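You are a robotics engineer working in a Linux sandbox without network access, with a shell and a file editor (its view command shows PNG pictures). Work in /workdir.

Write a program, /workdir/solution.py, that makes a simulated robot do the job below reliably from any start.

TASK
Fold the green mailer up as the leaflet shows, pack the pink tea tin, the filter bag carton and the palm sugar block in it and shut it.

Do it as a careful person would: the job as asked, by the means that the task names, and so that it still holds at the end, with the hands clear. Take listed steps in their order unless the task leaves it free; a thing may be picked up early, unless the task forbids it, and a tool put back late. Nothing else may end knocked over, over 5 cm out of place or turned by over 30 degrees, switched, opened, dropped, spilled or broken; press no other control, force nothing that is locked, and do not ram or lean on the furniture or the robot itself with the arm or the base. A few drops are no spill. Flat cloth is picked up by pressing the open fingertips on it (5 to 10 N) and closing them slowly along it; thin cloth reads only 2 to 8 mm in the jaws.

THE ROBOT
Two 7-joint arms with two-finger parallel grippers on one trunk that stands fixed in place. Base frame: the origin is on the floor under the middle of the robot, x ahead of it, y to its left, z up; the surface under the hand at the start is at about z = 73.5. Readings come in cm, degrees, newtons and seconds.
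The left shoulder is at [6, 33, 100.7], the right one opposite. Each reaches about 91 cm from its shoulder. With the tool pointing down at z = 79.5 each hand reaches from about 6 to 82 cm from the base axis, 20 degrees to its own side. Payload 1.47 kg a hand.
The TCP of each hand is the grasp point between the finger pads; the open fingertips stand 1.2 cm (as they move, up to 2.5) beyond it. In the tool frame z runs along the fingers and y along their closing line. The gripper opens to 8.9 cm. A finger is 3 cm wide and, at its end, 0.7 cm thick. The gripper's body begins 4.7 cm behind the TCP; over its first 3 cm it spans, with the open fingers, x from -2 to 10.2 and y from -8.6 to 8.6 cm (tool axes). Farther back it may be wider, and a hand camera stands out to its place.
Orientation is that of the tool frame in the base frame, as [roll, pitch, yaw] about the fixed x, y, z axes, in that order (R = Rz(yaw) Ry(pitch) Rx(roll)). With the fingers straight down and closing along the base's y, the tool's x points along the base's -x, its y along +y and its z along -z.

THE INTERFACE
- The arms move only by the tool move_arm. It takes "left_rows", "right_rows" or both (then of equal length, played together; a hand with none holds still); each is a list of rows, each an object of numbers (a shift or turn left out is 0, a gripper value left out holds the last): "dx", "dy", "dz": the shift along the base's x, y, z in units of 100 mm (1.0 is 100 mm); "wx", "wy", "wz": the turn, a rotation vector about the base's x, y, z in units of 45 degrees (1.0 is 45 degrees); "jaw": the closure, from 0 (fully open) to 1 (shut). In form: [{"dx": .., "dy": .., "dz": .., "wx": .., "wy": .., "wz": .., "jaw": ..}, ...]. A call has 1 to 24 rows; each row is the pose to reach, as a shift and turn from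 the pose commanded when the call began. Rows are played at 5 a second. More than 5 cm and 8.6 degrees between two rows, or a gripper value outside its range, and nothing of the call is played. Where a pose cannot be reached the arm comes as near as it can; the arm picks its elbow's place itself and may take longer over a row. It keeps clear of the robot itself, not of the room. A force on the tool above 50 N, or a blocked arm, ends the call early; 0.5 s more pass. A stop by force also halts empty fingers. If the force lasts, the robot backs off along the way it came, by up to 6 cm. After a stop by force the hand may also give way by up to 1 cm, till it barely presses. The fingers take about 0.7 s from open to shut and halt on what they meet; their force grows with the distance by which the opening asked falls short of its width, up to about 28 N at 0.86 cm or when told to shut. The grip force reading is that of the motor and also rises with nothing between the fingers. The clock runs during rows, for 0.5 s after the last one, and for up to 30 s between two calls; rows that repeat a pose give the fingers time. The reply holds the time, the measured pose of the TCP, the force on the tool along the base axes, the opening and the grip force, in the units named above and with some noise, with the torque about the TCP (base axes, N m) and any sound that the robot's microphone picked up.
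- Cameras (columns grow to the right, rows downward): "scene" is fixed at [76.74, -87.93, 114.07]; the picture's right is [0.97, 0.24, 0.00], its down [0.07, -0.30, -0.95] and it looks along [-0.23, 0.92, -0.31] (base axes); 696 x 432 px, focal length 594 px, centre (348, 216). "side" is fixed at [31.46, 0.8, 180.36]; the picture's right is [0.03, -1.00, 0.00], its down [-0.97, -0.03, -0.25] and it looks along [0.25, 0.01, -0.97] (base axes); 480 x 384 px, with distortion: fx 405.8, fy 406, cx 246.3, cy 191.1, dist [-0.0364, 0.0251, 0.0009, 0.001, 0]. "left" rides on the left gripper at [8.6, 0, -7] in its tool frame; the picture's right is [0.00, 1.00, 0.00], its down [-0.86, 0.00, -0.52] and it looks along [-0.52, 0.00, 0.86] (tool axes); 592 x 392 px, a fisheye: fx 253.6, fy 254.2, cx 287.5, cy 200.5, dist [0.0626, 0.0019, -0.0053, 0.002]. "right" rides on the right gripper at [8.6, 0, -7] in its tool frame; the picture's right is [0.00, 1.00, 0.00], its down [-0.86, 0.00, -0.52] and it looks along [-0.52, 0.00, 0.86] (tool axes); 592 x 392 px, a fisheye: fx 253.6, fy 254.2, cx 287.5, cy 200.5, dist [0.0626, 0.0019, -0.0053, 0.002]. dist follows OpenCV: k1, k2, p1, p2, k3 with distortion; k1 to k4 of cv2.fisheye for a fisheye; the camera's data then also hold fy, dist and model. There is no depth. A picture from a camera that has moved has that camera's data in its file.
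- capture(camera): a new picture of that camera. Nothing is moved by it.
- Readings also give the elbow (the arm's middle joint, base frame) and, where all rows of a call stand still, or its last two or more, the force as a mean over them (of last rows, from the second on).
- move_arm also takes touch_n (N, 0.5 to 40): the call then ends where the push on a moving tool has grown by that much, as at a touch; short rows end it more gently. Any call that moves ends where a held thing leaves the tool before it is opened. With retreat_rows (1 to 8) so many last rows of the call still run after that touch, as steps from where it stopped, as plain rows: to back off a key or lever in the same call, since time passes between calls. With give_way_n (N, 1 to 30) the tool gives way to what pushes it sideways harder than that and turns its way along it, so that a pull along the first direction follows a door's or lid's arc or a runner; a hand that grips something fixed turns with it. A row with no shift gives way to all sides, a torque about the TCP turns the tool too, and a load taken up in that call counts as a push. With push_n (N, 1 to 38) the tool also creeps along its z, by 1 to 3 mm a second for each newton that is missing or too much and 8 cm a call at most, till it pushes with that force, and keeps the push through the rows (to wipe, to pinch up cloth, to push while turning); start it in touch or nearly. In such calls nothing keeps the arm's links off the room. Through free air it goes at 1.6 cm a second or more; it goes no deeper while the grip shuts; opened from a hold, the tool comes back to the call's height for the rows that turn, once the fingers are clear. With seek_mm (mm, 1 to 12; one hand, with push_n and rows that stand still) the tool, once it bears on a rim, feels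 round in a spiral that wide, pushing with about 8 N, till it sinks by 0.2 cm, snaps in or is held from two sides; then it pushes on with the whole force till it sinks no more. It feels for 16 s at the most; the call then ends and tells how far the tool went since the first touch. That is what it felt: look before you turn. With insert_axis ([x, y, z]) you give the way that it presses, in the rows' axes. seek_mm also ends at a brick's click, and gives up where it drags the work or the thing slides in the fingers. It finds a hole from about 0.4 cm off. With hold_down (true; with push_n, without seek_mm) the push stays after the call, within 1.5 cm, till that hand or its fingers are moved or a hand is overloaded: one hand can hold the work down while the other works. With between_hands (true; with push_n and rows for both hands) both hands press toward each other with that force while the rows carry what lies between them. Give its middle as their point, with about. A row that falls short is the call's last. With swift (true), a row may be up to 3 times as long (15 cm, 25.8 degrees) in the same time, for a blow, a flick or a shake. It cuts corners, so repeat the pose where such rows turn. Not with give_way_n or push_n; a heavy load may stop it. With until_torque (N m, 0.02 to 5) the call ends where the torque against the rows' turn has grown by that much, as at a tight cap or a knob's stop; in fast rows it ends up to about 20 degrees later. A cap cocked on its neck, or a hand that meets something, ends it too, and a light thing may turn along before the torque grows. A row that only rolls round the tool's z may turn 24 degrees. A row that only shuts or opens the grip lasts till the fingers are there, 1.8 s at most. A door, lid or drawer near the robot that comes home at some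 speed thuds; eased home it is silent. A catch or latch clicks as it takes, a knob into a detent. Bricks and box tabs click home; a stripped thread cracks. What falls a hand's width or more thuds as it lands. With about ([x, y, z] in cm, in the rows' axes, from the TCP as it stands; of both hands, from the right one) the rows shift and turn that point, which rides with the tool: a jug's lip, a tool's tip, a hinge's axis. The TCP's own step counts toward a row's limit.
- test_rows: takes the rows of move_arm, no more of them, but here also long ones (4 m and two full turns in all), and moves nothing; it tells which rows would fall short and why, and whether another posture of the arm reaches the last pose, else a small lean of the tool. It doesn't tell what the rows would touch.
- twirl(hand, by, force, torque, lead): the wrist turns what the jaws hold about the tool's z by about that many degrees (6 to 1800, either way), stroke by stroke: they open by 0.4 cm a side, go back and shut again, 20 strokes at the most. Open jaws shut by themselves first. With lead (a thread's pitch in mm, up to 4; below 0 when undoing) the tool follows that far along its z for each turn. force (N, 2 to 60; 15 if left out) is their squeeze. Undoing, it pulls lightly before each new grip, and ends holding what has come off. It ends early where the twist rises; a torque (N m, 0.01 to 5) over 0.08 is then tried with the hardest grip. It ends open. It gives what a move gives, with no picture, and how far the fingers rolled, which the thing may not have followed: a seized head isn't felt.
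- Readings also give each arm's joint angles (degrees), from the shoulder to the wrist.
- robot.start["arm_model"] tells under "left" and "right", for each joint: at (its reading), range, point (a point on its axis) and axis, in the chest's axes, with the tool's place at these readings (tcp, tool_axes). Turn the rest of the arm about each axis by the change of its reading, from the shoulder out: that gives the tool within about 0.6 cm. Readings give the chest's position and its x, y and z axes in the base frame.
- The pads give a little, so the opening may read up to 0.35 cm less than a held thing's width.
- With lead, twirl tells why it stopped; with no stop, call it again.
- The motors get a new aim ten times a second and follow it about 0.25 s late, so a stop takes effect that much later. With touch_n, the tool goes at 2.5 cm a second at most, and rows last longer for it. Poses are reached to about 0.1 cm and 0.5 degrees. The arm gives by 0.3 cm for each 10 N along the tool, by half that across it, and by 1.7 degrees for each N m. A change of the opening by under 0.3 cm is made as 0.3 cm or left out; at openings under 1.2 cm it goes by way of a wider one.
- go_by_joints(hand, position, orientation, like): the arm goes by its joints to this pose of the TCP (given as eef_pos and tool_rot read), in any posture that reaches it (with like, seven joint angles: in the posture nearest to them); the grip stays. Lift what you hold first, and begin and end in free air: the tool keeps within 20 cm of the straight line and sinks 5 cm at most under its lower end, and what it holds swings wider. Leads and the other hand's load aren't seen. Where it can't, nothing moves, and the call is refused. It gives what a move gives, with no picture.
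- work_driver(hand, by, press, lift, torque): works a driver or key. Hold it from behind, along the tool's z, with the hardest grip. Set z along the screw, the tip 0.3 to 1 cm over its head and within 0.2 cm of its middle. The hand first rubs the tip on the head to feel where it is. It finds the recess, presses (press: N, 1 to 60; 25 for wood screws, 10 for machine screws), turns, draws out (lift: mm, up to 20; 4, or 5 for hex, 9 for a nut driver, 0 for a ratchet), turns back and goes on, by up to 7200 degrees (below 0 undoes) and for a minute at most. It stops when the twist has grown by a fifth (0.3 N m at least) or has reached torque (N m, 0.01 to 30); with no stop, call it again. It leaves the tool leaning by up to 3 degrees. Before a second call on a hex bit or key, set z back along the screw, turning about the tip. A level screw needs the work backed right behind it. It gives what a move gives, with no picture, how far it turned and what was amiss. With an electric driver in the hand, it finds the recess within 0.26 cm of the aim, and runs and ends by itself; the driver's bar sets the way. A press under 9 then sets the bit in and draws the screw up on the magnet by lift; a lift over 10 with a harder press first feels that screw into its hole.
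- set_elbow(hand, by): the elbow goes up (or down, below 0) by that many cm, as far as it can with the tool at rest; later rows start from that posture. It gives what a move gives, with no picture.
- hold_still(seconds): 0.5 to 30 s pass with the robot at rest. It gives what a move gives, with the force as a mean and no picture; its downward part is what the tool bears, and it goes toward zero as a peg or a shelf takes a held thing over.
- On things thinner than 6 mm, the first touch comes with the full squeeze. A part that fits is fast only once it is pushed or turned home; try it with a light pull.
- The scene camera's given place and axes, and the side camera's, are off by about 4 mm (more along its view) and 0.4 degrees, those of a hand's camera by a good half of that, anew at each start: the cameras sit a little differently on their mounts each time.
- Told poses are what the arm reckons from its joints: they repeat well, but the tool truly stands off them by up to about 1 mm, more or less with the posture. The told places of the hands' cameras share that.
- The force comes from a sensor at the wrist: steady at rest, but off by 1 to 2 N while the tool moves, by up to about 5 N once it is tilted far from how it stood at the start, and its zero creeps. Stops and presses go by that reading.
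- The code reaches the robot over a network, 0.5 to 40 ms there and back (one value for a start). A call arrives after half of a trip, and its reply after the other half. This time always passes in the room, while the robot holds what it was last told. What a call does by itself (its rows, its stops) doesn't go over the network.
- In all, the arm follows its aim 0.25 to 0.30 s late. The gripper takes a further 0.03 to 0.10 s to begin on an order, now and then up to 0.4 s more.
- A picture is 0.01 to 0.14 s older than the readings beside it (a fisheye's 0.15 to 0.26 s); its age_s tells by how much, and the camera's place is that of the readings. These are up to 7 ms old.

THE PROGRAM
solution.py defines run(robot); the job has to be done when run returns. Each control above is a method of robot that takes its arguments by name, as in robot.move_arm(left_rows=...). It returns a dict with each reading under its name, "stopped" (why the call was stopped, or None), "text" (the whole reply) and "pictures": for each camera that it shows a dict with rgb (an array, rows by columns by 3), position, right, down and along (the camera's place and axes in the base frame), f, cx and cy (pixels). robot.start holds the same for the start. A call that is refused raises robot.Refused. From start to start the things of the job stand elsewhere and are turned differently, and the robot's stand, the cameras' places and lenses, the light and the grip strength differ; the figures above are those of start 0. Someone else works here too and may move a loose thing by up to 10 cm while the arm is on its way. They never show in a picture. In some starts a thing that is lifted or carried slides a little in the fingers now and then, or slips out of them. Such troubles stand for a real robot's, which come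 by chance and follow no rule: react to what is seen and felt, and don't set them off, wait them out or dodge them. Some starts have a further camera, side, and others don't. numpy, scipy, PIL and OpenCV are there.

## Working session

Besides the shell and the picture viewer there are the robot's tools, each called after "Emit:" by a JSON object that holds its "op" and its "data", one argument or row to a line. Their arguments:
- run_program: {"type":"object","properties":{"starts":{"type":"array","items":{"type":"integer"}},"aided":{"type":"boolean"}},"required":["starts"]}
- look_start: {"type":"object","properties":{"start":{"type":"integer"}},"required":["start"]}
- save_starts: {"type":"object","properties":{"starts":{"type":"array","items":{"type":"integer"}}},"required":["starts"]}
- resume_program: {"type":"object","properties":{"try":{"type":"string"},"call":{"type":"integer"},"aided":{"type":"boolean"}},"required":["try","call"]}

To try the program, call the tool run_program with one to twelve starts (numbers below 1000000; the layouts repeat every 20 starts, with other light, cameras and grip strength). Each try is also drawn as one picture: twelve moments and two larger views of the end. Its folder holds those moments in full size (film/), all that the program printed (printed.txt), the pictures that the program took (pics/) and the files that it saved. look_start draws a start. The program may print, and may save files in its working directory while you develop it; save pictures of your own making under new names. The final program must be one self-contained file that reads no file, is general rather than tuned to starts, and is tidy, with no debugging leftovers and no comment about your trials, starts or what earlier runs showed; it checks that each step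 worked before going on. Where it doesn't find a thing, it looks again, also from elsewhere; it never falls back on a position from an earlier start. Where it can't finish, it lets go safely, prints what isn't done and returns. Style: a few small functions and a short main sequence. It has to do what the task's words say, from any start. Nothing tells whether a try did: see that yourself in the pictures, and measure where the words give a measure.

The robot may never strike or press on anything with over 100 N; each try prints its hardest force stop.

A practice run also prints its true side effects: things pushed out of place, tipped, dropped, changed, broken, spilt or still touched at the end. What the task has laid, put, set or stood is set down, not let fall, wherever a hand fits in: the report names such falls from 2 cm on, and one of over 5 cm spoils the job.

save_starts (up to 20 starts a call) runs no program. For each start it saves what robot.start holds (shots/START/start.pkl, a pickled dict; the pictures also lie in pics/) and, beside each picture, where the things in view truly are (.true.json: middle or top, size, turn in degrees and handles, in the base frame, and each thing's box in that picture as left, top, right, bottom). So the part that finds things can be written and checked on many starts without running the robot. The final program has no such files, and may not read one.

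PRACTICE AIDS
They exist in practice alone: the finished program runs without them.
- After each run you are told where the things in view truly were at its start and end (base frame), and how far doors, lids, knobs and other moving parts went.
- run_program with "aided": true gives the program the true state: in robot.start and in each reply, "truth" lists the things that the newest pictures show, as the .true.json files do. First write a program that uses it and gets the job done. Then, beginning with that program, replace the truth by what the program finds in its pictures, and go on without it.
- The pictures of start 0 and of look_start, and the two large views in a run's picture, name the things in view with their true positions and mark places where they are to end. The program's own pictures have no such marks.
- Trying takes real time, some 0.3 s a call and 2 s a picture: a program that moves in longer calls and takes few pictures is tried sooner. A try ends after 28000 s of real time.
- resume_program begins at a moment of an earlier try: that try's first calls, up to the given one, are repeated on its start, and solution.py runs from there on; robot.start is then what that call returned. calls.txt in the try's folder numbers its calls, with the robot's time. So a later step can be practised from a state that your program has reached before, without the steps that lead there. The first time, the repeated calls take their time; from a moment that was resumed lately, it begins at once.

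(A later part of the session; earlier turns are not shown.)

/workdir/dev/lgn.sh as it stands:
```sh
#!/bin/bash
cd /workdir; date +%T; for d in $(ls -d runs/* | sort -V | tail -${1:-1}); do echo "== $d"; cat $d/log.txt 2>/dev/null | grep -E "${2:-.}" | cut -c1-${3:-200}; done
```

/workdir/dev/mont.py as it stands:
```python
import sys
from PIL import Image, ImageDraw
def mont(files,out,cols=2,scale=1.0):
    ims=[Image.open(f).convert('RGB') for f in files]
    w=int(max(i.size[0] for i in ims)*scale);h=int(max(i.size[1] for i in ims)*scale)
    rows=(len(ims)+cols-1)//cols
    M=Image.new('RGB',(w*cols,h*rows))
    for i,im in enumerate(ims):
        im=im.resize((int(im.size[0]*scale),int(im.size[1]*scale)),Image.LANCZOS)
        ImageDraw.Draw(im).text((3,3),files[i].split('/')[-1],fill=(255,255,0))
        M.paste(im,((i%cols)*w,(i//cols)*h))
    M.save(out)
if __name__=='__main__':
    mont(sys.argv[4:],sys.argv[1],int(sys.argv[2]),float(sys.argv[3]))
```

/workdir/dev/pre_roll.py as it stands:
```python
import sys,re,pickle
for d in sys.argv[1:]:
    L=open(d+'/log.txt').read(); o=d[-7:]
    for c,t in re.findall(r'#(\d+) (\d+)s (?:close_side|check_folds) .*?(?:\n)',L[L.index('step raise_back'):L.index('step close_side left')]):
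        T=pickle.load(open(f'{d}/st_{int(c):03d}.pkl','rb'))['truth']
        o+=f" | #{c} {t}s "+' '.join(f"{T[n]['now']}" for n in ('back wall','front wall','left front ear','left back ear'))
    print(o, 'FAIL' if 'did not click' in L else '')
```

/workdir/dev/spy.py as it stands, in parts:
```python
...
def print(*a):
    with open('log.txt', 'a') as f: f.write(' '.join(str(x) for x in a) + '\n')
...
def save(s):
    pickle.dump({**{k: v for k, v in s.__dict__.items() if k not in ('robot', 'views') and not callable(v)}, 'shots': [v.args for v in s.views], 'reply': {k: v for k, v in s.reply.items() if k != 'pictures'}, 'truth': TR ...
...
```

Emit:
{"op": "run_program", "data": {
  "starts": [120,121,122,123,125,126,129,130],
  "aided": true
}}

```text
start 120: the program ran to its end; ended at 752 s after 467 calls; force stops 0; side effects: none; picture: runs/106_start120/film.png
truly, at the start (base frame, cm): green mailer middle [50.1, 0.3, 73.6], turned 23.0 degrees; pink tea tin middle [73.8, -24.1, 75.4], turned 98.0 degrees; green mailer inside top [50.0, 0.7, 73.8], turned 23.0 degrees; filter bag carton middle [64.8, -24.7, 75.3], turned 89.0 degrees; palm sugar block middle [55.8, -25.4, 75.3], turned 97.0 degrees; green mailer back wall middle [46.6, 8.7, 73.6], turned to -0.0 degrees (shut 90.0, open 0.0); green mailer lid middle [43.1, 16.9, 73.6], turned to -0.0 degrees (shut 90.0, open 0.0); green mailer right back ear middle [57.3, 13.1, 73.6], turned to 0.0 degrees (shut 90.0, open 0.0); green mailer right lid wing middle [52.8, 21.0, 73.6], turned to 0.0 degrees (shut 90.0, open 0.0); green mailer right outer wall middle [61.6, 5.2, 73.6], turned to -0.0 degrees (shut 90.0, open 0.0); green mailer left back ear middle [35.9, 4.0,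 73.6], turned to 0.0 degrees (shut 90.0, open 0.0); green mailer left lid wing middle [33.4, 12.8, 73.6], turned to 0.0 degrees (shut 90.0, open 0.0); green mailer tuck flap middle [39.8, 24.7, 73.6], turned to -0.0 degrees (shut 90.0, open 0.0); green mailer right wall top middle [64.8, 6.6, 73.6], turned to 0.0 degrees (shut 90.0, open 0.0); green mailer left outer wall middle [38.6, -4.5, 73.6], turned to -0.0 degrees (shut 90.0, open 0.0); green mailer right inner wall middle [68.0, 7.9, 73.6], turned to 0.0 degrees (shut 90.0, open 0.0)
truly, at the end (base frame, cm): green mailer middle [49.5, 15.4, 73.6], turned -88.0 degrees; pink tea tin middle [52.4, 14.4, 74.8], turned -88.0 degrees; green mailer inside top [49.9, 15.4, 73.8], turned -88.0 degrees; filter bag carton middle [47.2, 13.9, 74.7], turned -88.0 degrees; palm sugar block middle [49.7, 20.5, 74.7], turned -179.0 degrees; green mailer right wall top middle [49.7, 6.4, 79.9], turned to 92.9 degrees (shut 90.0, open 0.0); green mailer left wall top middle [49.2, 24.4, 79.9], turned to 91.9 degrees (shut 90.0, open 0.0); green mailer right lid wing middle [49.8, 7.2, 77.4], turned to 90.4 degrees (shut 90.0, open 0.0); green mailer left lid wing middle [49.3, 23.6, 77.4], turned to 89.3 degrees (shut 90.0, open 0.0); green mailer right outer wall middle [49.7, 6.0, 76.8], turned to 89.6 degrees (shut 90.0, open 0.0); green mailer right front ear middle [46.4, 6.3, 76.7], turned to 89.5 degrees (shut 90.0, open 0.0); green mailer left outer wall middle [49.2, 24.7, 76.8], turned to 89.6 degrees (shut 90.0, open 0.0); green mailer left front ear middle [45.9, 24.3, 76.7], turned to 89.5 degrees (shut 90.0, open 0.0); green mailer right inner wall middle [49.7, 6.8, 76.8], turned to 86.5 degrees (shut 90.0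, open 0.0); green mailer left inner wall middle [49.2, 24.0, 76.8], turned to 87.4 degrees (shut 90.0, open 0.0); green mailer lid middle [49.5, 15.4, 79.7], turned to 91.0 degrees (shut 90.0, open 0.0)
truly, parts that move: green mailer back wall turns from 90 (shut) to 0 (open) degrees: -0 at the start, -0 to 153.8 on the way, 91 at the end; green mailer lid turns from 90 (shut) to 0 (open) degrees: -0 at the start, -25.3 to 91 on the way, 91 at the end; green mailer right back ear turns from 90 (shut) to 0 (open) degrees: 0 at the start, -50.8 to 160.1 on the way, 89.5 at the end; green mailer right lid wing turns from 90 (shut) to 0 (open) degrees: 0 at the start, -1.7 to 154.9 on the way, 90.4 at the end; green mailer right outer wall turns from 90 (shut) to 0 (open) degrees: -0 at the start, -0 to 90.4 on the way, 89.6 at the end; green mailer left back ear turns from 90 (shut) to 0 (open) degrees: 0 at the start, -50.8 to 155.9 on the way, 89.5 at the end; green mailer left lid wing turns from 90 (shut) to 0 (open) degrees: 0 at the start, 0 to 154 on the way, 89.3 at the end; green mailer tuck flap turns from 90 (shut) to 0 (open) degrees: -0 at the start, -0 to 120.3 on the way, 88.6 at the end

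start 121: the program ran to its end; ended at 710 s after 421 calls; force stops 0; side effects: none; picture: runs/106_start121/film.png
truly, at the start (base frame, cm): green mailer middle [43.9, 12.2, 73.6], turned -126.0 degrees; pink tea tin middle [61.8, -27.3, 75.4], turned 61.0 degrees; green mailer inside top [44.2, 12.0, 73.8], turned -126.0 degrees; filter bag carton middle [54.2, -22.4, 75.3], turned 52.0 degrees; palm sugar block middle [46.6, -17.6, 75.3], turned 60.0 degrees; green mailer front wall middle [36.6, 17.5, 73.6], turned to 0.0 degrees (shut 90.0, open 0.0); green mailer back wall middle [51.2, 6.9, 73.6], turned to -0.0 degrees (shut 90.0, open 0.0); green mailer left outer wall middle [51.2, 22.4, 73.6], turned to -0.0 degrees (shut 90.0, open 0.0); green mailer left front ear middle [43.5, 26.9, 73.6], turned to -0.0 degrees (shut 90.0, open 0.0); green mailer left back ear middle [57.9, 16.4, 73.6], turned to 0.0 degrees (shut 90.0, open 0.0); green mailer right outer wall middle [36.5, 2.1, 73.6], turned to -0.0 degrees (shut 90.0, open 0.0); green mailer left wall top middle [53.2, 25.2, 73.6], turned to 0.0 degrees (shut 90.0, open 0.0); green mailer right front ear middle [29.8, 8.1, 73.6], turned to -0.0 degrees (shut 90.0, open 0.0); green mailer right back ear middle [44.3, -2.4, 73.6], turned to 0.0 degrees (shut 90.0, open 0.0); green mailer right wall top middle [34.5, -0.7, 73.6], turned to 0.0 degrees (shut 90.0, open 0.0); green mailer left inner wall middle [55.2, 28.0, 73.6], turned to 0.0 degrees (shut 90.0, open 0.0)
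truly, at the end (base frame, cm): green mailer middle [49.1, 18.0, 73.6], turned -90.0 degrees; pink tea tin middle [52.1, 16.7, 74.8], turned 88.0 degrees; filter bag carton middle [47.0, 16.7, 74.7], turned 91.0 degrees; palm sugar block middle [49.6, 23.2, 74.7], turned 178.0 degrees; green mailer right wall top middle [49.1, 9.0, 79.9], turned to 93.4 degrees (shut 90.0, open 0.0); green mailer left wall top middle [49.2, 27.0, 79.9], turned to 92.8 degrees (shut 90.0, open 0.0); green mailer right lid wing middle [49.2, 9.7, 77.4], turned to 89.0 degrees (shut 90.0, open 0.0); green mailer left lid wing middle [49.3, 26.2, 77.4], turned to 89.2 degrees (shut 90.0, open 0.0); green mailer right outer wall middle [49.1, 8.6, 76.8], turned to 89.6 degrees (shut 90.0, open 0.0); green mailer right front ear middle [45.8, 9.0, 76.7], turned to 89.5 degrees (shut 90.0, open 0.0); green mailer right inner wall middle [49.1, 9.3, 76.8], turned to 86.0 degrees (shut 90.0, open 0.0); green mailer left outer wall middle [49.2, 27.3, 76.8], turned to 89.6 degrees (shut 90.0, open 0.0); green mailer left front ear middle [45.9, 27.0, 76.7], turned to 89.5 degrees (shut 90.0, open 0.0); green mailer left inner wall middle [49.2, 26.6, 76.8], turned to 86.5 degrees (shut 90.0, open 0.0); green mailer lid middle [49.2, 18.0, 79.7], turned to 91.2 degrees (shut 90.0, open 0.0); green mailer left back ear middle [52.4, 27.0, 76.6], turned to 89.5 degrees (shut 90.0, open 0.0)
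truly, parts that move: green mailer front wall turns from 90 (shut) to 0 (open) degrees: 0 at the start, 0 to 154 on the way, 89.5 at the end; green mailer back wall turns from 90 (shut) to 0 (open) degrees: -0 at the start, -0.1 to 154.3 on the way, 90.9 at the end; green mailer left outer wall turns from 90 (shut) to 0 (open) degrees: -0 at the start, -0.7 to 90.4 on the way, 89.6 at the end; green mailer left front ear turns from 90 (shut) to 0 (open) degrees: -0 at the start, -55.3 to 148.2 on the way, 89.5 at the end; green mailer left back ear turns from 90 (shut) to 0 (open) degrees: 0 at the start, -52.2 to 157 on the way, 89.5 at the end; green mailer right outer wall turns from 90 (shut) to 0 (open) degrees: -0 at the start, -0 to 90.4 on the way, 89.6 at the end; green mailer left wall top turns from 90 (shut) to 0 (open) degrees: 0 at the start, -0.5 to 98 on the way, 92.8 at the end; green mailer right front ear turns from 90 (shut) to 0 (open) degrees: -0 at the start, -55.3 to 152.1 on the way, 89.5 at the end

start 122: the program ran to its end; ended at 810 s after 506 calls; force stops 0; side effects: none; picture: runs/106_start122/film.png
truly, at the start (base frame, cm): green mailer middle [48.7, 16.5, 73.6], turned -83.0 degrees; pink tea tin middle [64.9, -24.9, 75.4], turned 68.0 degrees; green mailer inside top [49.1, 16.6, 73.8], turned -83.0 degrees; filter bag carton middle [56.8, -20.9, 75.3], turned 59.0 degrees; palm sugar block middle [48.8, -16.9, 75.3], turned 67.0 degrees; order board middle [56.8, -20.9, 73.9], turned 64.0 degrees; green mailer front wall middle [39.7, 15.4, 73.6], turned to 0.0 degrees (shut 90.0, open 0.0); green mailer right front ear middle [41.3, 3.9, 73.6], turned to -0.0 degrees (shut 90.0, open 0.0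); green mailer right inner wall middle [51.1, -2.7, 73.6], turned to 0.0 degrees (shut 90.0, open 0.0); green mailer right outer wall middle [50.2, 4.1, 73.6], turned to -0.0 degrees (shut 90.0, open 0.0); green mailer left front ear middle [38.4, 27.0, 73.6], turned to -0.0 degrees (shut 90.0, open 0.0); green mailer right wall top middle [50.7, 0.7, 73.6], turned to 0.0 degrees (shut 90.0, open 0.0); green mailer left outer wall middle [47.2, 28.9, 73.6], turned to -0.0 degrees (shut 90.0, open 0.0); green mailer back wall middle [57.7, 17.6, 73.6], turned to -0.0 degrees (shut 90.0, open 0.0); green mailer right back ear middle [59.0, 6.1, 73.6], turned to 0.0 degrees (shut 90.0, open 0.0); green mailer left wall top middle [46.7, 32.4, 73.6], turned to 0.0 degrees (shut 90.0, open 0.0)
truly, at the end (base frame, cm): green mailer middle [48.2, 18.8, 73.6], turned -89.0 degrees; pink tea tin middle [51.3, 17.7, 74.8], turned 91.0 degrees; green mailer inside top [48.6, 18.8, 73.8], turned -89.0 degrees; filter bag carton middle [46.0, 17.4, 74.7], turned 92.0 degrees; palm sugar block middle [48.5, 24.0, 74.7], turned 0.0 degrees; green mailer right wall top middle [48.4, 9.7, 80.0], turned to 89.8 degrees (shut 90.0, open 0.0); green mailer left wall top middle [48.1, 27.8, 79.9], turned to 93.1 degrees (shut 90.0, open 0.0); green mailer right lid wing middle [48.4, 10.5, 77.5], turned to 89.0 degrees (shut 90.0, open 0.0); green mailer left lid wing middle [48.1, 27.0, 77.5], turned to 89.0 degrees (shut 90.0, open 0.0); green mailer right front ear middle [45.1, 9.7, 76.7], turned to 89.5 degrees (shut 90.0, open 0.0); green mailer right outer wall middle [48.4, 9.4, 76.8], turned to 89.6 degrees (shut 90.0, open 0.0); green mailer right inner wall middle [48.4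, 10.1, 76.9], turned to 89.6 degrees (shut 90.0, open 0.0); green mailer left outer wall middle [48.1, 28.1, 76.8], turned to 89.6 degrees (shut 90.0, open 0.0); green mailer left front ear middle [44.8, 27.7, 76.7], turned to 89.5 degrees (shut 90.0, open 0.0); green mailer left inner wall middle [48.1, 27.4, 76.8], turned to 86.3 degrees (shut 90.0, open 0.0); green mailer lid middle [48.3, 18.8, 79.8], turned to 90.0 degrees (shut 90.0, open 0.0)
truly, parts that move: green mailer front wall turns from 90 (shut) to 0 (open) degrees: 0 at the start, 0 to 154.3 on the way, 89.2 at the end; green mailer right front ear turns from 90 (shut) to 0 (open) degrees: -0 at the start, -56.3 to 150.9 on the way, 89.5 at the end; green mailer right inner wall turns from 90 (shut) to 0 (open) degrees: 0 at the start, 0 to 110.2 on the way, 89.6 at the end; green mailer right outer wall turns from 90 (shut) to 0 (open) degrees: -0 at the start, -0 to 90.4 on the way, 89.6 at the end; green mailer left front ear turns from 90 (shut) to 0 (open) degrees: -0 at the start, -56.3 to 150.8 on the way, 89.5 at the end; green mailer right wall top turns from 90 (shut) to 0 (open) degrees: 0 at the start, -0.1 to 98 on the way, 89.8 at the end; green mailer left outer wall turns from 90 (shut) to 0 (open) degrees: -0 at the start, -0.4 to 90.4 on the way, 89.6 at the end; green mailer back wall turns from 90 (shut) to 0 (open) degrees: -0 at the start, -0 to 151 on the way, 91.2 at the end

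start 123: the program ran to its end; ended at 688 s after 418 calls; force stops 0; side effects: none; picture: runs/106_start123/film.png
truly, at the start (base frame, cm): green mailer middle [40.2, 10.9, 73.6], turned -47.0 degrees; pink tea tin middle [54.0, -26.8, 75.4], turned -98.0 degrees; green mailer inside top [40.5, 11.2, 73.8], turned -47.0 degrees; filter bag carton middle [62.8, -28.6, 75.3], turned -107.0 degrees; palm sugar block middle [71.6, -30.4, 75.3], turned -99.0 degrees; green mailer back wall middle [46.8, 17.1, 73.6], turned to -0.0 degrees (shut 90.0, open 0.0); green mailer right back ear middle [54.7, 8.6, 73.6], turned to 0.0 degrees (shut 90.0, open 0.0); green mailer right outer wall middle [48.8, 1.8, 73.6], turned to -0.0 degrees (shut 90.0, open 0.0); green mailer front wall middle [33.6, 4.7, 73.6], turned to 0.0 degrees (shut 90.0, open 0.0); green mailer lid middle [53.2, 23.2, 73.6], turned to -0.0 degrees (shut 90.0, open 0.0); green mailer left back ear middle [38.7, 25.5, 73.6], turned to 0.0 degrees (shut 90.0, open 0.0); green mailer right wall top middle [51.2, -0.7, 73.6], turned to 0.0 degrees (shut 90.0, open 0.0); green mailer left outer wall middle [31.6, 20.0, 73.6], turned to -0.0 degrees (shut 90.0, open 0.0); green mailer right front ear middle [41.7, -3.7, 73.6], turned to -0.0 degrees (shut 90.0, open 0.0); green mailer right lid wing middle [60.5, 15.6, 73.6], turned to 0.0 degrees (shut 90.0, open 0.0); green mailer right inner wall middle [53.5, -3.2, 73.6], turned to 0.0 degrees (shut 90.0, open 0.0)
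truly, at the end (base frame, cm): green mailer middle [48.7, 15.2, 73.6], turned -91.0 degrees; pink tea tin middle [51.6, 14.0, 74.8], turned 88.0 degrees; green mailer inside top [49.1, 15.2, 73.8], turned -91.0 degrees; filter bag carton middle [46.4, 13.9, 74.7], turned 90.0 degrees; palm sugar block middle [49.2, 20.9, 74.7], turned -2.0 degrees; green mailer right wall top middle [48.6, 6.2, 79.9], turned to 91.3 degrees (shut 90.0, open 0.0); green mailer left wall top middle [48.8, 24.3, 79.9], turned to 92.1 degrees (shut 90.0, open 0.0); green mailer right lid wing middle [48.7, 7.0, 77.5], turned to 89.0 degrees (shut 90.0, open 0.0); green mailer left lid wing middle [48.9, 23.4, 77.5], turned to 90.5 degrees (shut 90.0, open 0.0); green mailer right outer wall middle [48.6, 5.9, 76.8], turned to 89.6 degrees (shut 90.0, open 0.0); green mailer right front ear middle [45.3, 6.3, 76.7], turned to 89.5 degrees (shut 90.0, open 0.0); green mailer right inner wall middle [48.6, 6.6, 76.8], turned to 88.0 degrees (shut 90.0, open 0.0); green mailer left outer wall middle [48.9, 24.6, 76.8], turned to 89.6 degrees (shut 90.0, open 0.0); green mailer left front ear middle [45.5, 24.3, 76.7], turned to 89.5 degrees (shut 90.0, open 0.0); green mailer left inner wall middle [48.8, 23.9, 76.8], turned to 87.2 degrees (shut 90.0, open 0.0); green mailer lid middle [48.8, 15.2, 79.8], turned to 90.3 degrees (shut 90.0, open 0.0)
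truly, parts that move: green mailer back wall turns from 90 (shut) to 0 (open) degrees: -0 at the start, -0 to 153.7 on the way, 91 at the end; green mailer right back ear turns from 90 (shut) to 0 (open) degrees: 0 at the start, -50.3 to 160.4 on the way, 89.5 at the end; green mailer right outer wall turns from 90 (shut) to 0 (open) degrees: -0 at the start, -0 to 90.4 on the way, 89.6 at the end; green mailer front wall turns from 90 (shut) to 0 (open) degrees: 0 at the start, 0 to 152.9 on the way, 89.4 at the end; green mailer lid turns from 90 (shut) to 0 (open) degrees: -0 at the start, -26.7 to 90.3 on the way, 90.3 at the end; green mailer left back ear turns from 90 (shut) to 0 (open) degrees: 0 at the start, -50.3 to 155.6 on the way, 89.5 at the end; green mailer right wall top turns from 90 (shut) to 0 (open) degrees: 0 at the start, -0.1 to 98 on the way, 91.3 at the end; green mailer left outer wall turns from 90 (shut) to 0 (open) degrees: -0 at the start, -0.3 to 90.4 on the way, 89.6 at the end

start 125: the program ran to its end; ended at 724 s after 439 calls; force stops 0; side effects: none; picture: runs/106_start125/film.png
truly, at the start (base frame, cm): green mailer middle [47.3, 8.8, 73.6], turned -111.0 degrees; pink tea tin middle [69.1, -17.5, 75.4], turned 171.0 degrees; green mailer inside top [47.7, 8.6, 73.8], turned -111.0 degrees; filter bag carton middle [67.1, -26.3, 75.3], turned 162.0 degrees; palm sugar block middle [65.2, -35.0, 75.3], turned 170.0 degrees; green mailer front wall middle [38.9, 12.0, 73.6], turned to 0.0 degrees (shut 90.0, open 0.0); green mailer back wall middle [55.8, 5.5, 73.6], turned to -0.0 degrees (shut 90.0, open 0.0); green mailer left outer wall middle [51.8, 20.4, 73.6], turned to -0.0 degrees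 (shut 90.0, open 0.0); green mailer left front ear middle [43.1, 22.8, 73.6], turned to -0.0 degrees (shut 90.0, open 0.0); green mailer right outer wall middle [42.8, -2.9, 73.6], turned to -0.0 degrees (shut 90.0, open 0.0); green mailer right front ear middle [34.8, 1.1, 73.6], turned to -0.0 degrees (shut 90.0, open 0.0); green mailer left wall top middle [53.0, 23.7, 73.6], turned to 0.0 degrees (shut 90.0, open 0.0); green mailer left back ear middle [59.8, 16.4, 73.6], turned to 0.0 degrees (shut 90.0, open 0.0); green mailer right back ear middle [51.5, -5.3, 73.6], turned to 0.0 degrees (shut 90.0, open 0.0); green mailer right wall top middle [41.6, -6.2, 73.6], turned to 0.0 degrees (shut 90.0, open 0.0); green mailer right inner wall middle [40.4, -9.4, 73.6], turned to 0.0 degrees (shut 90.0, open 0.0)
truly, at the end (base frame, cm): green mailer middle [48.1, 17.1, 73.6], turned -88.0 degrees; pink tea tin middle [51.0, 15.9, 74.8], turned -89.0 degrees; filter bag carton middle [45.7, 15.4, 74.7], turned -88.0 degrees; palm sugar block middle [48.3, 22.4, 74.7], turned 1.0 degrees; green mailer right wall top middle [48.3, 8.1, 79.9], turned to 92.3 degrees (shut 90.0, open 0.0); green mailer left wall top middle [47.8, 26.1, 79.9], turned to 92.7 degrees (shut 90.0, open 0.0); green mailer right lid wing middle [48.3, 8.8, 77.4], turned to 89.0 degrees (shut 90.0, open 0.0); green mailer left lid wing middle [47.9, 25.3, 77.4], turned to 89.0 degrees (shut 90.0, open 0.0); green mailer right outer wall middle [48.3, 7.7, 76.8], turned to 89.6 degrees (shut 90.0, open 0.0); green mailer right front ear middle [45.0, 8.0, 76.7], turned to 89.5 degrees (shut 90.0, open 0.0); green mailer right inner wall middle [48.3, 8.4, 76.8], turned to 87.0 degrees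 (shut 90.0, open 0.0); green mailer left outer wall middle [47.8, 26.4, 76.8], turned to 89.6 degrees (shut 90.0, open 0.0); green mailer left inner wall middle [47.8, 25.7, 76.8], turned to 86.6 degrees (shut 90.0, open 0.0); green mailer lid middle [48.1, 17.1, 79.8], turned to 90.8 degrees (shut 90.0, open 0.0); green mailer right back ear middle [51.5, 8.2, 76.6], turned to 89.5 degrees (shut 90.0, open 0.0); green mailer left back ear middle [51.0, 26.2, 76.6], turned to 89.5 degrees (shut 90.0, open 0.0)
truly, parts that move: green mailer front wall turns from 90 (shut) to 0 (open) degrees: 0 at the start, 0 to 154.3 on the way, 89.3 at the end; green mailer back wall turns from 90 (shut) to 0 (open) degrees: -0 at the start, -0 to 153.9 on the way, 91.1 at the end; green mailer left outer wall turns from 90 (shut) to 0 (open) degrees: -0 at the start, -0.2 to 90.4 on the way, 89.6 at the end; green mailer left front ear turns from 90 (shut) to 0 (open) degrees: -0 at the start, -56.3 to 150.2 on the way, 89.5 at the end; green mailer right outer wall turns from 90 (shut) to 0 (open) degrees: -0 at the start, -0 to 90.4 on the way, 89.6 at the end; green mailer right front ear turns from 90 (shut) to 0 (open) degrees: -0 at the start, -56.3 to 151.3 on the way, 89.5 at the end; green mailer left wall top turns from 90 (shut) to 0 (open) degrees: 0 at the start, -0.5 to 97.9 on the way, 92.7 at the end; green mailer left back ear turns from 90 (shut) to 0 (open) degrees: 0 at the start, -51 to 154.9 on the way, 89.5 at the end

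start 126: the program ran to its end; ended at 726 s after 426 calls; force stops 0; side effects: none; picture: runs/106_start126/film.png
truly, at the start (base frame, cm): green mailer middle [64.3, 13.6, 73.6], turned 10.0 degrees; pink tea tin middle [67.3, -7.5, 75.4], turned 124.0 degrees; green mailer inside top [64.2, 14.0, 73.8], turned 10.0 degrees; filter bag carton middle [59.5, -12.0, 75.3], turned 115.0 degrees; palm sugar block middle [51.7, -16.5, 75.3], turned 123.0 degrees; order board middle [59.5, -12.0, 73.9], turned 120.0 degrees; green mailer left front ear middle [54.5, 2.8, 73.6], turned to -0.0 degrees (shut 90.0, open 0.0); green mailer left inner wall middle [45.2, 10.2, 73.6], turned to 0.0 degrees (shut 90.0, open 0.0); green mailer left wall top middle [48.6, 10.8, 73.6], turned to 0.0 degrees (shut 90.0, open 0.0); green mailer left back ear middle [51.3, 20.4, 73.6], turned to 0.0 degrees (shut 90.0, open 0.0); green mailer left outer wall middle [52.0, 11.4, 73.6], turned to -0.0 degrees (shut 90.0, open 0.0); green mailer left lid wing middle [50.8, 29.5, 73.6], turned to 0.0 degrees (shut 90.0, open 0.0); green mailer front wall middle [65.9, 4.8, 73.6], turned to 0.0 degrees (shut 90.0, open 0.0); green mailer back wall middle [62.7, 22.6, 73.6], turned to -0.0 degrees (shut 90.0, open 0.0); green mailer lid middle [61.1, 31.3, 73.6], turned to -0.0 degrees (shut 90.0, open 0.0); green mailer tuck flap middle [59.6, 39.7, 73.6], turned to -0.0 degrees (shut 90.0, open 0.0)
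truly, at the end (base frame, cm): green mailer middle [51.0, 14.8, 73.6], turned -90.0 degrees; pink tea tin middle [54.1, 13.6, 74.8], turned -90.0 degrees; green mailer inside top [51.4, 14.8, 73.8], turned -90.0 degrees; filter bag carton middle [48.8, 13.4, 74.7], turned -90.0 degrees; palm sugar block middle [51.5, 20.2, 74.7], turned 178.0 degrees; green mailer right wall top middle [51.0, 5.8, 79.9], turned to 91.5 degrees (shut 90.0, open 0.0); green mailer left wall top middle [51.0, 23.8, 79.9], turned to 92.6 degrees (shut 90.0, open 0.0); green mailer right lid wing middle [51.0, 6.6, 77.5], turned to 89.6 degrees (shut 90.0, open 0.0); green mailer left lid wing middle [51.1, 23.0, 77.5], turned to 89.0 degrees (shut 90.0, open 0.0); green mailer right outer wall middle [51.0, 5.4, 76.8], turned to 89.6 degrees (shut 90.0, open 0.0); green mailer right front ear middle [47.7, 5.8, 76.7], turned to 89.5 degrees (shut 90.0, open 0.0); green mailer right inner wall middle [51.0, 6.2, 76.8], turned to 87.8 degrees (shut 90.0, open 0.0); green mailer left outer wall middle [51.0, 24.1, 76.8], turned to 89.6 degrees (shut 90.0, open 0.0); green mailer left front ear middle [47.7, 23.8, 76.7], turned to 89.5 degrees (shut 90.0, open 0.0); green mailer left inner wall middle [51.0, 23.4, 76.8], turned to 86.7 degrees (shut 90.0, open 0.0); green mailer lid middle [51.0, 14.8, 79.8], turned to 90.6 degrees (shut 90.0, open 0.0)
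truly, parts that move: green mailer left front ear turns from 90 (shut) to 0 (open) degrees: -0 at the start, -43.8 to 148.3 on the way, 89.5 at the end; green mailer left inner wall turns from 90 (shut) to 0 (open) degrees: 0 at the start, 0 to 108 on the way, 86.7 at the end; green mailer left wall top turns from 90 (shut) to 0 (open) degrees: 0 at the start, -0.6 to 98 on the way, 92.6 at the end; green mailer left back ear turns from 90 (shut) to 0 (open) degrees: 0 at the start, -50.9 to 156.8 on the way, 89.5 at the end; green mailer left outer wall turns from 90 (shut) to 0 (open) degrees: -0 at the start, -0.2 to 90.4 on the way, 89.6 at the end; green mailer left lid wing turns from 90 (shut) to 0 (open) degrees: 0 at the start, 0 to 153 on the way, 89 at the end; green mailer front wall turns from 90 (shut) to 0 (open) degrees: 0 at the start, 0 to 150.9 on the way, 89.4 at the end; green mailer back wall turns from 90 (shut) to 0 (open) degrees: -0 at the start, -0 to 153.9 on the way, 90.9 at the end

start 129: the program ran to its end; ended at 1381 s after 907 calls; force stops 0; side effects: none; picture: runs/106_start129/film.png
truly, at the start (base frame, cm): green mailer middle [58.9, 20.8, 73.6], turned -62.0 degrees; pink tea tin middle [66.2, -11.4, 75.4], turned -179.0 degrees; green mailer inside top [59.2, 21.0, 73.8], turned -62.0 degrees; filter bag carton middle [65.8, -20.3, 75.3], turned 172.0 degrees; palm sugar block middle [65.4, -29.3, 75.3], turned -180.0 degrees; green mailer front wall middle [50.9, 16.5, 73.6], turned to 0.0 degrees (shut 90.0, open 0.0); green mailer left front ear middle [45.5, 26.7, 73.6], turned to -0.0 degrees (shut 90.0, open 0.0); green mailer right front ear middle [56.6, 6.3, 73.6], turned to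 -0.0 degrees (shut 90.0, open 0.0); green mailer left outer wall middle [52.9, 31.8, 73.6], turned to -0.0 degrees (shut 90.0, open 0.0); green mailer left wall top middle [51.3, 34.8, 73.6], turned to 0.0 degrees (shut 90.0, open 0.0); green mailer right outer wall middle [64.8, 9.8, 73.6], turned to -0.0 degrees (shut 90.0, open 0.0); order board middle [65.8, -20.3, 73.9], turned 177.0 degrees; green mailer left inner wall middle [49.6, 37.8, 73.6], turned to 0.0 degrees (shut 90.0, open 0.0); green mailer right wall top middle [66.5, 6.7, 73.6], turned to 0.0 degrees (shut 90.0, open 0.0); green mailer back wall middle [66.8, 25.1, 73.6], turned to -0.0 degrees (shut 90.0, open 0.0); green mailer left back ear middle [61.2, 35.2, 73.6], turned to 0.0 degrees (shut 90.0, open 0.0)
truly, at the end (base frame, cm): green mailer middle [56.2, 27.3, 73.6], turned -88.0 degrees; pink tea tin middle [57.0, 27.2, 74.8], turned -86.0 degrees; green mailer inside top [56.6, 27.3, 73.8], turned -88.0 degrees; filter bag carton middle [53.5, 26.1, 76.2], turned -88.0 degrees; palm sugar block middle [53.3, 33.6, 74.7], turned 2.0 degrees; green mailer left wall top middle [55.9, 36.3, 79.9], turned to 91.2 degrees (shut 90.0, open 0.0); green mailer right wall top middle [56.6, 18.3, 80.0], turned to 85.4 degrees (shut 90.0, open 0.0); green mailer left lid wing middle [55.6, 35.6, 78.7], turned to 88.8 degrees (shut 90.0, open 0.0); green mailer right lid wing middle [56.2, 19.1, 78.7], turned to 89.2 degrees (shut 90.0, open 0.0); green mailer left outer wall middle [55.9, 36.7, 76.8], turned to 89.6 degrees (shut 90.0, open 0.0); green mailer left front ear middle [52.6, 36.2, 76.7], turned to 89.5 degrees (shut 90.0, open 0.0); green mailer left inner wall middle [55.9,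 36.0, 76.8], turned to 88.2 degrees (shut 90.0, open 0.0); green mailer right front ear middle [53.3, 18.2, 76.7], turned to 89.5 degrees (shut 90.0, open 0.0); green mailer lid middle [56.4, 27.3, 81.0], turned to 78.2 degrees (shut 90.0, open 0.0); green mailer right outer wall middle [56.6, 18.0, 76.8], turned to 89.6 degrees (shut 90.0, open 0.0); green mailer right inner wall middle [56.6, 18.7, 76.9], turned to 93.9 degrees (shut 90.0, open 0.0)
truly, parts that move: green mailer front wall turns from 90 (shut) to 0 (open) degrees: 0 at the start, 0 to 150.5 on the way, 89.7 at the end; green mailer left front ear turns from 90 (shut) to 0 (open) degrees: -0 at the start, -42.2 to 148.4 on the way, 89.5 at the end; green mailer right front ear turns from 90 (shut) to 0 (open) degrees: -0 at the start, -42.2 to 154.2 on the way, 89.5 at the end; green mailer left outer wall turns from 90 (shut) to 0 (open) degrees: -0 at the start, -0.4 to 90.4 on the way, 89.6 at the end; green mailer left wall top turns from 90 (shut) to 0 (open) degrees: 0 at the start, -0.5 to 97.8 on the way, 91.2 at the end; green mailer right outer wall turns from 90 (shut) to 0 (open) degrees: -0 at the start, -0 to 90.4 on the way, 89.6 at the end; green mailer left inner wall turns from 90 (shut) to 0 (open) degrees: 0 at the start, 0 to 109.4 on the way, 88.2 at the end; green mailer right wall top turns from 90 (shut) to 0 (open) degrees: 0 at the start, 0 to 98 on the way, 85.4 at the end

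start 130: the program ran to its end; ended at 765 s after 453 calls; force stops 0; side effects: none; picture: runs/106_start130/film.png
truly, at the start (base frame, cm): green mailer middle [44.9, 34.3, 73.6], turned -133.0 degrees; pink tea tin middle [61.7, -3.6, 75.4], turned 163.0 degrees; green mailer inside top [45.2, 34.0, 73.8], turned -133.0 degrees; filter bag carton middle [58.5, -12.0, 75.3], turned 154.0 degrees; palm sugar block middle [55.3, -20.4, 75.3], turned 162.0 degrees; green mailer right outer wall middle [36.4, 25.1, 73.6], turned to -0.0 degrees (shut 90.0, open 0.0); green mailer right back ear middle [43.6, 19.7, 73.6], turned to 0.0 degrees (shut 90.0, open 0.0); green mailer right wall top middle [34.1, 22.5, 73.6], turned to 0.0 degrees (shut 90.0, open 0.0); green mailer right inner wall middle [31.8, 20.0, 73.6], turned to 0.0 degrees (shut 90.0, open 0.0); green mailer back wall middle [51.6, 28.1, 73.6], turned to -0.0 degrees (shut 90.0, open 0.0); green mailer right front ear middle [30.5, 31.8, 73.6], turned to -0.0 degrees (shut 90.0, open 0.0); green mailer right lid wing middle [51.0, 14.3, 73.6], turned to 0.0 degrees (shut 90.0, open 0.0); order board middle [58.5, -12.0, 73.9], turned 159.0 degrees; green mailer front wall middle [38.3, 40.4, 73.6], turned to 0.0 degrees (shut 90.0, open 0.0); green mailer lid middle [58.1, 22.1, 73.6], turned to -0.0 degrees (shut 90.0, open 0.0); green mailer left back ear middle [59.4, 36.7, 73.6], turned to 0.0 degrees (shut 90.0, open 0.0)
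truly, at the end (base frame, cm): green mailer middle [48.7, 17.2, 73.6], turned -90.0 degrees; pink tea tin middle [51.6, 16.1, 74.8], turned -89.0 degrees; green mailer inside top [49.1, 17.2, 73.8], turned -90.0 degrees; filter bag carton middle [46.6, 15.8, 74.7], turned -90.0 degrees; palm sugar block middle [49.0, 22.6, 74.7], turned -179.0 degrees; green mailer right wall top middle [48.7, 8.2, 79.9], turned to 92.2 degrees (shut 90.0, open 0.0); green mailer left wall top middle [48.7, 26.2, 80.0], turned to 81.4 degrees (shut 90.0, open 0.0); green mailer right lid wing middle [48.8, 8.9, 77.4], turned to 89.0 degrees (shut 90.0, open 0.0); green mailer left lid wing middle [48.8, 25.4, 77.4], turned to 90.0 degrees (shut 90.0, open 0.0); green mailer right outer wall middle [48.7, 7.8, 76.8], turned to 89.6 degrees (shut 90.0, open 0.0); green mailer left outer wall middle [48.7, 26.5, 76.8], turned to 89.6 degrees (shut 90.0, open 0.0); green mailer right front ear middle [45.4, 8.2, 76.7], turned to 89.5 degrees (shut 90.0, open 0.0); green mailer left front ear middle [45.4, 26.2, 76.7], turned to 89.5 degrees (shut 90.0, open 0.0); green mailer left inner wall middle [48.7, 25.8, 77.0], turned to 97.9 degrees (shut 90.0, open 0.0); green mailer right inner wall middle [48.7, 8.5, 76.8], turned to 87.2 degrees (shut 90.0, open 0.0); green mailer lid middle [48.7, 17.2, 79.8], turned to 90.8 degrees (shut 90.0, open 0.0)
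truly, parts that move: green mailer right outer wall turns from 90 (shut) to 0 (open) degrees: -0 at the start, -0 to 90.4 on the way, 89.6 at the end; green mailer right back ear turns from 90 (shut) to 0 (open) degrees: 0 at the start, -52.4 to 159.6 on the way, 89.5 at the end; green mailer right wall top turns from 90 (shut) to 0 (open) degrees: 0 at the start, -0.1 to 98 on the way, 92.2 at the end; green mailer right inner wall turns from 90 (shut) to 0 (open) degrees: 0 at the start, 0 to 107.3 on the way, 87.2 at the end; green mailer back wall turns from 90 (shut) to 0 (open) degrees: -0 at the start, -0.1 to 154.3 on the way, 91 at the end; green mailer right front ear turns from 90 (shut) to 0 (open) degrees: -0 at the start, -48 to 152.3 on the way, 89.5 at the end; green mailer right lid wing turns from 90 (shut) to 0 (open) degrees: 0 at the start, -1.6 to 148.5 on the way, 89 at the end; green mailer front wall turns from 90 (shut) to 0 (open) degrees: 0 at the start, 0 to 152 on the way, 89.4 at the end
```

```bash
cd /workdir; dev/lgn.sh 8 "TROUBLE|CRASH|False|  ! |   f |Not done" 150 | grep -v "heard: click" | head -40; python3 dev/pre_roll.py runs/106_*; sed -n '/step pack pink/,/step make_room/p' runs/106_start129/log.txt | grep -E "good|drag|push|step" | cut -c1-210
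```

```text
23:43:47
== runs/106_start120
   TROUBLE 230 the palm sugar block lay too close to something < fetch:1129 pack:1138
== runs/106_start121
== runs/106_start122
   ! 213 move_arm stopped in row 4 (right hand): the held thing left the tool; the commanded pose is now the measured one
   TROUBLE 219 the palm sugar block lay too close to something < fetch:1129 pack:1138
   TROUBLE 260 the palm sugar block lay too close to something < fetch:1129 pack:1138
   TROUBLE 426 the robot refused a call: it found no way there; nothing moved < call:373 call:1292 enter:486 stand_by:671
== runs/106_start123
== runs/106_start125
   ! 243 move_arm stopped in row 13 (right hand): the held thing left the tool; the commanded pose is now the measured one
   TROUBLE 246 the pink tea tin has slipped from the fingers < put:1064 pack:1138
== runs/106_start126
== runs/106_start129
   ! 273 move_arm stopped in row 1 (right hand): the held thing left the tool; the commanded pose is now the measured one
   TROUBLE 276 the pink tea tin has slipped from the fingers < put:1064 pack:1138
   ! 346 move_arm stopped in row 5 (right hand): the held thing left the tool; the commanded pose is now the measured one
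   TROUBLE 349 the filter bag carton has slipped from the fingers < put:1064 pack:1138
   TROUBLE 399 the filter bag carton lay too close to something < fetch:1129 pack:1138
   ! 442 move_arm heard: thud
   ! 442 move_arm stopped in row 5 (right hand): the held thing left the tool; the commanded pose is now the measured one
   TROUBLE 445 the filter bag carton has slipped from the fingers < put:1064 pack:1138
   TROUBLE 495 the filter bag carton lay too close to something < fetch:1129 pack:1138
   TROUBLE 646 the tuck does not go in < shut:1217
   ! 654 go_by_joints heard: thud, thud
   TROUBLE 684 the lid is not shut < shut:1229
   TROUBLE 720 the lid is not shut < shut:1229
   TROUBLE 756 the lid is not shut < shut:1229
   TROUBLE 792 the lid is not shut < shut:1229
   TROUBLE 828 the lid is not shut < shut:1229
   TROUBLE 864 the lid is not shut < shut:1229
   TROUBLE 900 the lid is not shut < shut:1229
step shut  False #907
Not done: shut the lid
== runs/106_start130
tart120 | #152 253s 89.7 89.9 88.5 90.1 
tart121 | #136 240s 89.9 89.9 87.8 90.6 
tart122 | #140 237s 87.7 89.8 89.3 89.6 
tart123 | #137 236s 89.6 90.0 89.7 89.5 
tart125 | #138 242s 90.2 90.0 88.9 90.0 
tart126 | #142 252s 90.0 89.7 87.8 91.3 
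tart129 | #156 266s 88.2 89.9 87.8 89.4 
tart130 | #163 288s 90.8 90.2 90.6 90.2 
step pack pink tea tin True #325
#333 good filter 1.78 0.1,-0.2,0.9,2.0 ([65.8, -20.3, 75.3], 0)
#336 good filter 1.79 -0.0,0.1,0.5,0.0 ([65.8, -20.3, 75.3], 0)
#338 good filter 1.67 -0.0,0.1,0.5,0.0 ([65.8, -20.3, 75.3], 0)
#367 good filter 0.96,1.56 0.4,-0.7,-0.4,0.9 ([47.6, 1.1, 74.4], 0)
#388 good filter 0.72,1.67 -0.0,-0.0,-0.1,0.0 ([47.6, 1.1, 74.4], 0)
#390 good filter 0.61,1.05 none ([47.6, 1.1, 74.4], 0)
#429 good filter 0.72,1.72 0.3,-0.1,-0.1,0.9 ([51.1, -19.5, 74.4], 0)
#432 good filter 1.01,1.40 -0.1,0.1,-0.1,0.0 ([51.1, -19.5, 74.4], 0)
#434 good filter 0.60,0.56 none ([51.1, -19.5, 74.4], 0)
#463 good filter 0.86,1.61 0.3,-0.6,0.9,0.9 ([48.8, 0.0, 74.4], 0)
#484 good filter 0.73,1.64 -0.1,-0.0,0.8,0.0 ([48.8, 0.0, 74.4], 0)
#486 good filter 0.69,1.12 -0.1,0.0,0.5,0.0 ([48.8, 0.0, 74.4], 0)
#525 good filter 0.72,1.73 0.3,-0.2,-0.1,0.9 ([51.1, -19.5, 74.4], 0)
#528 good filter 1.01,1.43 -0.1,0.1,-0.1,0.0 ([51.1, -19.5, 74.4], 0)
#530 good filter 0.58,0.55 none ([51.1, -19.5, 74.4], 0)
#548 good filter 1.68 0.2,-0.3,-0.3,0.0 ([48.5, 12.6, 74.7], 0)
  goods pa[-5.7,0.3 -1 z0.3-2.1] pi[1.0,3.0 1 z0.3-2.3] fi[1.4,-2.0 1 z0.3-2.1] box[50.5, 14.0],-90.0
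step pack filter bag carton True #548
#557 good palm s 1.73 -0.1,0.1,-0.1,0.0 ([50.8, 19.7, 74.7], 0)
   drag -5.7,-0.0 > -5.2,-0.0 2 | pa[-5.7,0.3 -1 z0.3-2.1] pi[1.0,3.0 1 z0.3-2.3] fi[1.4,-2.0 1 z0.3-2.1] box[50.5, 14.0],-90.0
#565 good palm s 1.74 0.1,0.0,-0.2,0.0 ([50.7, 19.5, 74.7], 0)
#568 good pink t 1.76 0.2,0.1,0.2,0.0 ([53.5, 13.0, 74.8], 0)
#572 good filter 1.68 -0.0,-0.0,-0.0,0.0 ([48.5, 12.6, 74.7], 0)
  goods pa[-5.5,0.2 0 z0.3-2.1] pi[1.0,3.0 1 z0.3-2.3] fi[1.4,-2.0 1 z0.3-2.1] box[50.5, 14.0],-90.0
step make_room  True #572
```

```bash
cd /workdir; sed -n '/step make_room/,/TROUBLE 720/p' runs/106_start129/log.txt | cut -c1-200; sed -n 636,657p runs/106_start129/calls.txt | tr '\n' ';'; ls runs/106_start129/pics | grep -E "^6[45]" | tr '\n' ' '
```

```text
step make_room  True #572
#577 937s stand_by [50.8,14.2,-90.3] q0.91 err[-0.17,0.25 -0.3]
#580 939s confirm [50.6,14.2,-90.0] q0.08 err[-0.22,0.12 0.0]
#583 941s steady [50.5,14.2,-88.9] q0.86 err[-0.10,-0.06 1.1]
#590 960s check_fold [50.6,14.2,-88.8] q0.84 err[-0.15,-0.03 1.2] tuck=23/None
step crease_tuck  True #591
#596 968s stand_by [50.7,14.3,-90.1] q0.90 err[-0.26,0.14 -0.1]
#599 970s confirm [50.8,14.1,-90.3] q0.10 err[-0.12,0.16 -0.3]
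#602 973s steady [50.7,14.1,-89.4] q0.92 err[-0.12,-0.14 0.6]
#609 990s check_fold [50.5,14.1,-90.0] q0.89 err[-0.10,-0.26 0.0] RW=30/None
step fold_wing right True #610
#615 997s stand_by [50.7,14.2,-90.2] q0.86 err[-0.22,-0.09 -0.2]
#618 1000s confirm [51.0,14.1,-90.2] q0.14 err[-0.05,0.20 -0.2]
#621 1002s steady [50.7,14.1,-89.9] q0.85 err[-0.17,-0.21 0.1]
#628 1019s check_fold [50.7,14.1,-90.0] q0.92 err[-0.17,-0.16 -0.0] LW=88/None
   wings tuck=60.2 lid=-3.8 RW=89.8
step fold_wing left True #631
#636 1027s stand_by [50.8,14.1,-89.0] q0.86 err[-0.25,-0.07 1.0] lid=-4/-3.8
#639 1030s confirm [50.9,13.9,-90.2] q0.86 err[-0.03,-0.02 -0.2]
#643 1032s shut [50.9,14.1,-89.5] q0.82 err[-0.19,0.01 0.5]
   TROUBLE 646 the tuck does not go in < shut:1217
shut: the tuck does not go in
#649 1041s stop L[4.31,-0.75,12.25] F[3.0,6.5,6.1] R[10.14,-0.02,6.02] F[0.3,-3.8,17.9]
   ! 654 go_by_joints heard: thud, thud
#657 1052s overview [55.9,26.8,-90.0] q0.90 err[-0.39,0.11 -1.0] lid=10/8.6 tuck=61/71.3
#661 1055s stand_by [55.6,26.7,-89.1] q0.91 err[-0.26,-0.16 -0.1] lid=7/8.6 tuck=64/71.3
#664 1058s confirm [55.7,26.2,-89.5] q0.84 err[0.20,-0.15 -0.5] tuck=61/71.3
#668 1060s shut [55.6,26.5,-89.3] q0.85 err[-0.15,-0.22 -0.3] tuck=62/71.2
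#681 1088s stand_by [55.7,26.8,-88.8] q0.88 err[-0.26,-0.09 0.2] lid=92/78.2
#683 1092s shut [55.6,26.8,-89.4] q0.93 err[-0.29,-0.16 -0.4] lid=81/78.2 tuck=88/99.4
   TROUBLE 684 the lid is not shut < shut:1229
shut: the lid is not shut
#687 1094s stop L[-15.07,-3.16,28.06] F[1.5,1.2,-0.8] R[14.96,-3.83,27.99] F[0.2,-0.0,0.5]
#693 1099s overview [55.6,26.9,-88.3] q0.96 err[-0.37,-0.16 0.7] lid=84/78.2 tuck=88/99.4
#697 1104s stand_by [55.7,26.7,-88.6] q0.93 err[-0.19,-0.08 0.4] lid=81/78.2
#700 1106s confirm [55.7,26.6,-88.6] q0.93 err[-0.10,-0.11 0.4] tuck=88/99.4
#704 1110s shut [55.6,26.7,-89.0] q0.95 err[-0.10,-0.26 0.0] tuck=86/99.4
#717 1138s stand_by [55.6,26.8,-88.9] q0.86 err[-0.09,-0.25 0.1] lid=90/78.1
#719 1141s shut [55.7,26.9,-89.3] q0.94 err[-0.20,-0.25 -0.3] lid=81/78.1 tuck=88/99.5
   TROUBLE 720 the lid is not shut < shut:1229
636 1027.2 s capture;637 1029.5 s move_arm;638 1029.5 s capture;639 1029.6 s capture;640 1031.1 s move_arm;641 1032.2 s move_arm;642 1032.2 s capture;643 1032.3 s capture;644 1037.2 s move_arm;645 1039.6 s move_arm;646 1041.2 s move_arm;647 1041.2 s capture;648 1041.2 s capture;649 1041.3 s capture;650 1042.7 s move_arm;651 1045.3 s move_arm;652 1046.3 s move_arm;653 1048.7 s move_arm;654 1050.3 s go_by_joints;655 1051.6 s go_by_joints;656 1051.6 s capture;657 1051.7 s capture;641_left.json 641_left.png 642_right.json 642_right.png 647_left.json 647_left.png 648_right.json 648_right.png 650_left.json 650_left.png 651_right.json 651_right.png 653_left.json 653_left.png 654_right.json 654_right.png 
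```

```bash
cd /workdir; ls runs/106_start129/pics | grep -E "^6[4-6].*png" | tr '\n' ' '; cat dev/pv.py | head -20; python3 - <<'E'
from PIL import Image
import glob
fs=sorted(glob.glob('/workdir/runs/106_start129/pics/64[6-9]_*.png')+glob.glob('/workdir/runs/106_start129/pics/65[0-9]_*.png'))[:6]
print(fs)
W,H=592,392; m=Image.new('RGB',(W*3,H*2))
for i,f in enumerate(fs): m.paste(Image.open(f).resize((W,H)),(i%3*W,i//3*H))
m.save('/tmp/m.png')
E
```

```text
641_left.png 642_right.png 647_left.png 648_right.png 650_left.png 651_right.png 653_left.png 654_right.png 661_left.png 662_right.png 667_left.png 668_right.png """python3 dev/pv.py COLS SCALE RUN:CALL .. : montage of the pictures of capture calls -> /tmp/m.png"""
import sys,glob
sys.path.insert(0,'/workdir/dev')
from mont import mont
def picture_of(d,c):
    caps=[int(l.split()[0]) for l in open(f'/workdir/runs/{d}/calls.txt') if 'capture' in l]
    fs=sorted(glob.glob(f'/workdir/runs/{d}/pics/*.png'),key=lambda f:int(f.split('/')[-1].split('_')[0]))
    fs=[f for f in fs if not f.split('/')[-1].startswith('000')]
    return fs[caps.index(c)-len(caps)]
if __name__=='__main__':
    fs=[]
    for a in sys.argv[3:]:
        d,cs=a.split(':'); fs+=[picture_of(d,int(c)) for c in cs.split(',')]
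    mont(fs,'/tmp/m.png',int(sys.argv[1]),float(sys.argv[2]))
['/workdir/runs/106_start129/pics/647_left.png', '/workdir/runs/106_start129/pics/648_right.png', '/workdir/runs/106_start129/pics/650_left.png', '/workdir/runs/106_start129/pics/651_right.png', '/workdir/runs/106_start129/pics/653_left.png', '/workdir/runs/106_start129/pics/654_right.png']
```

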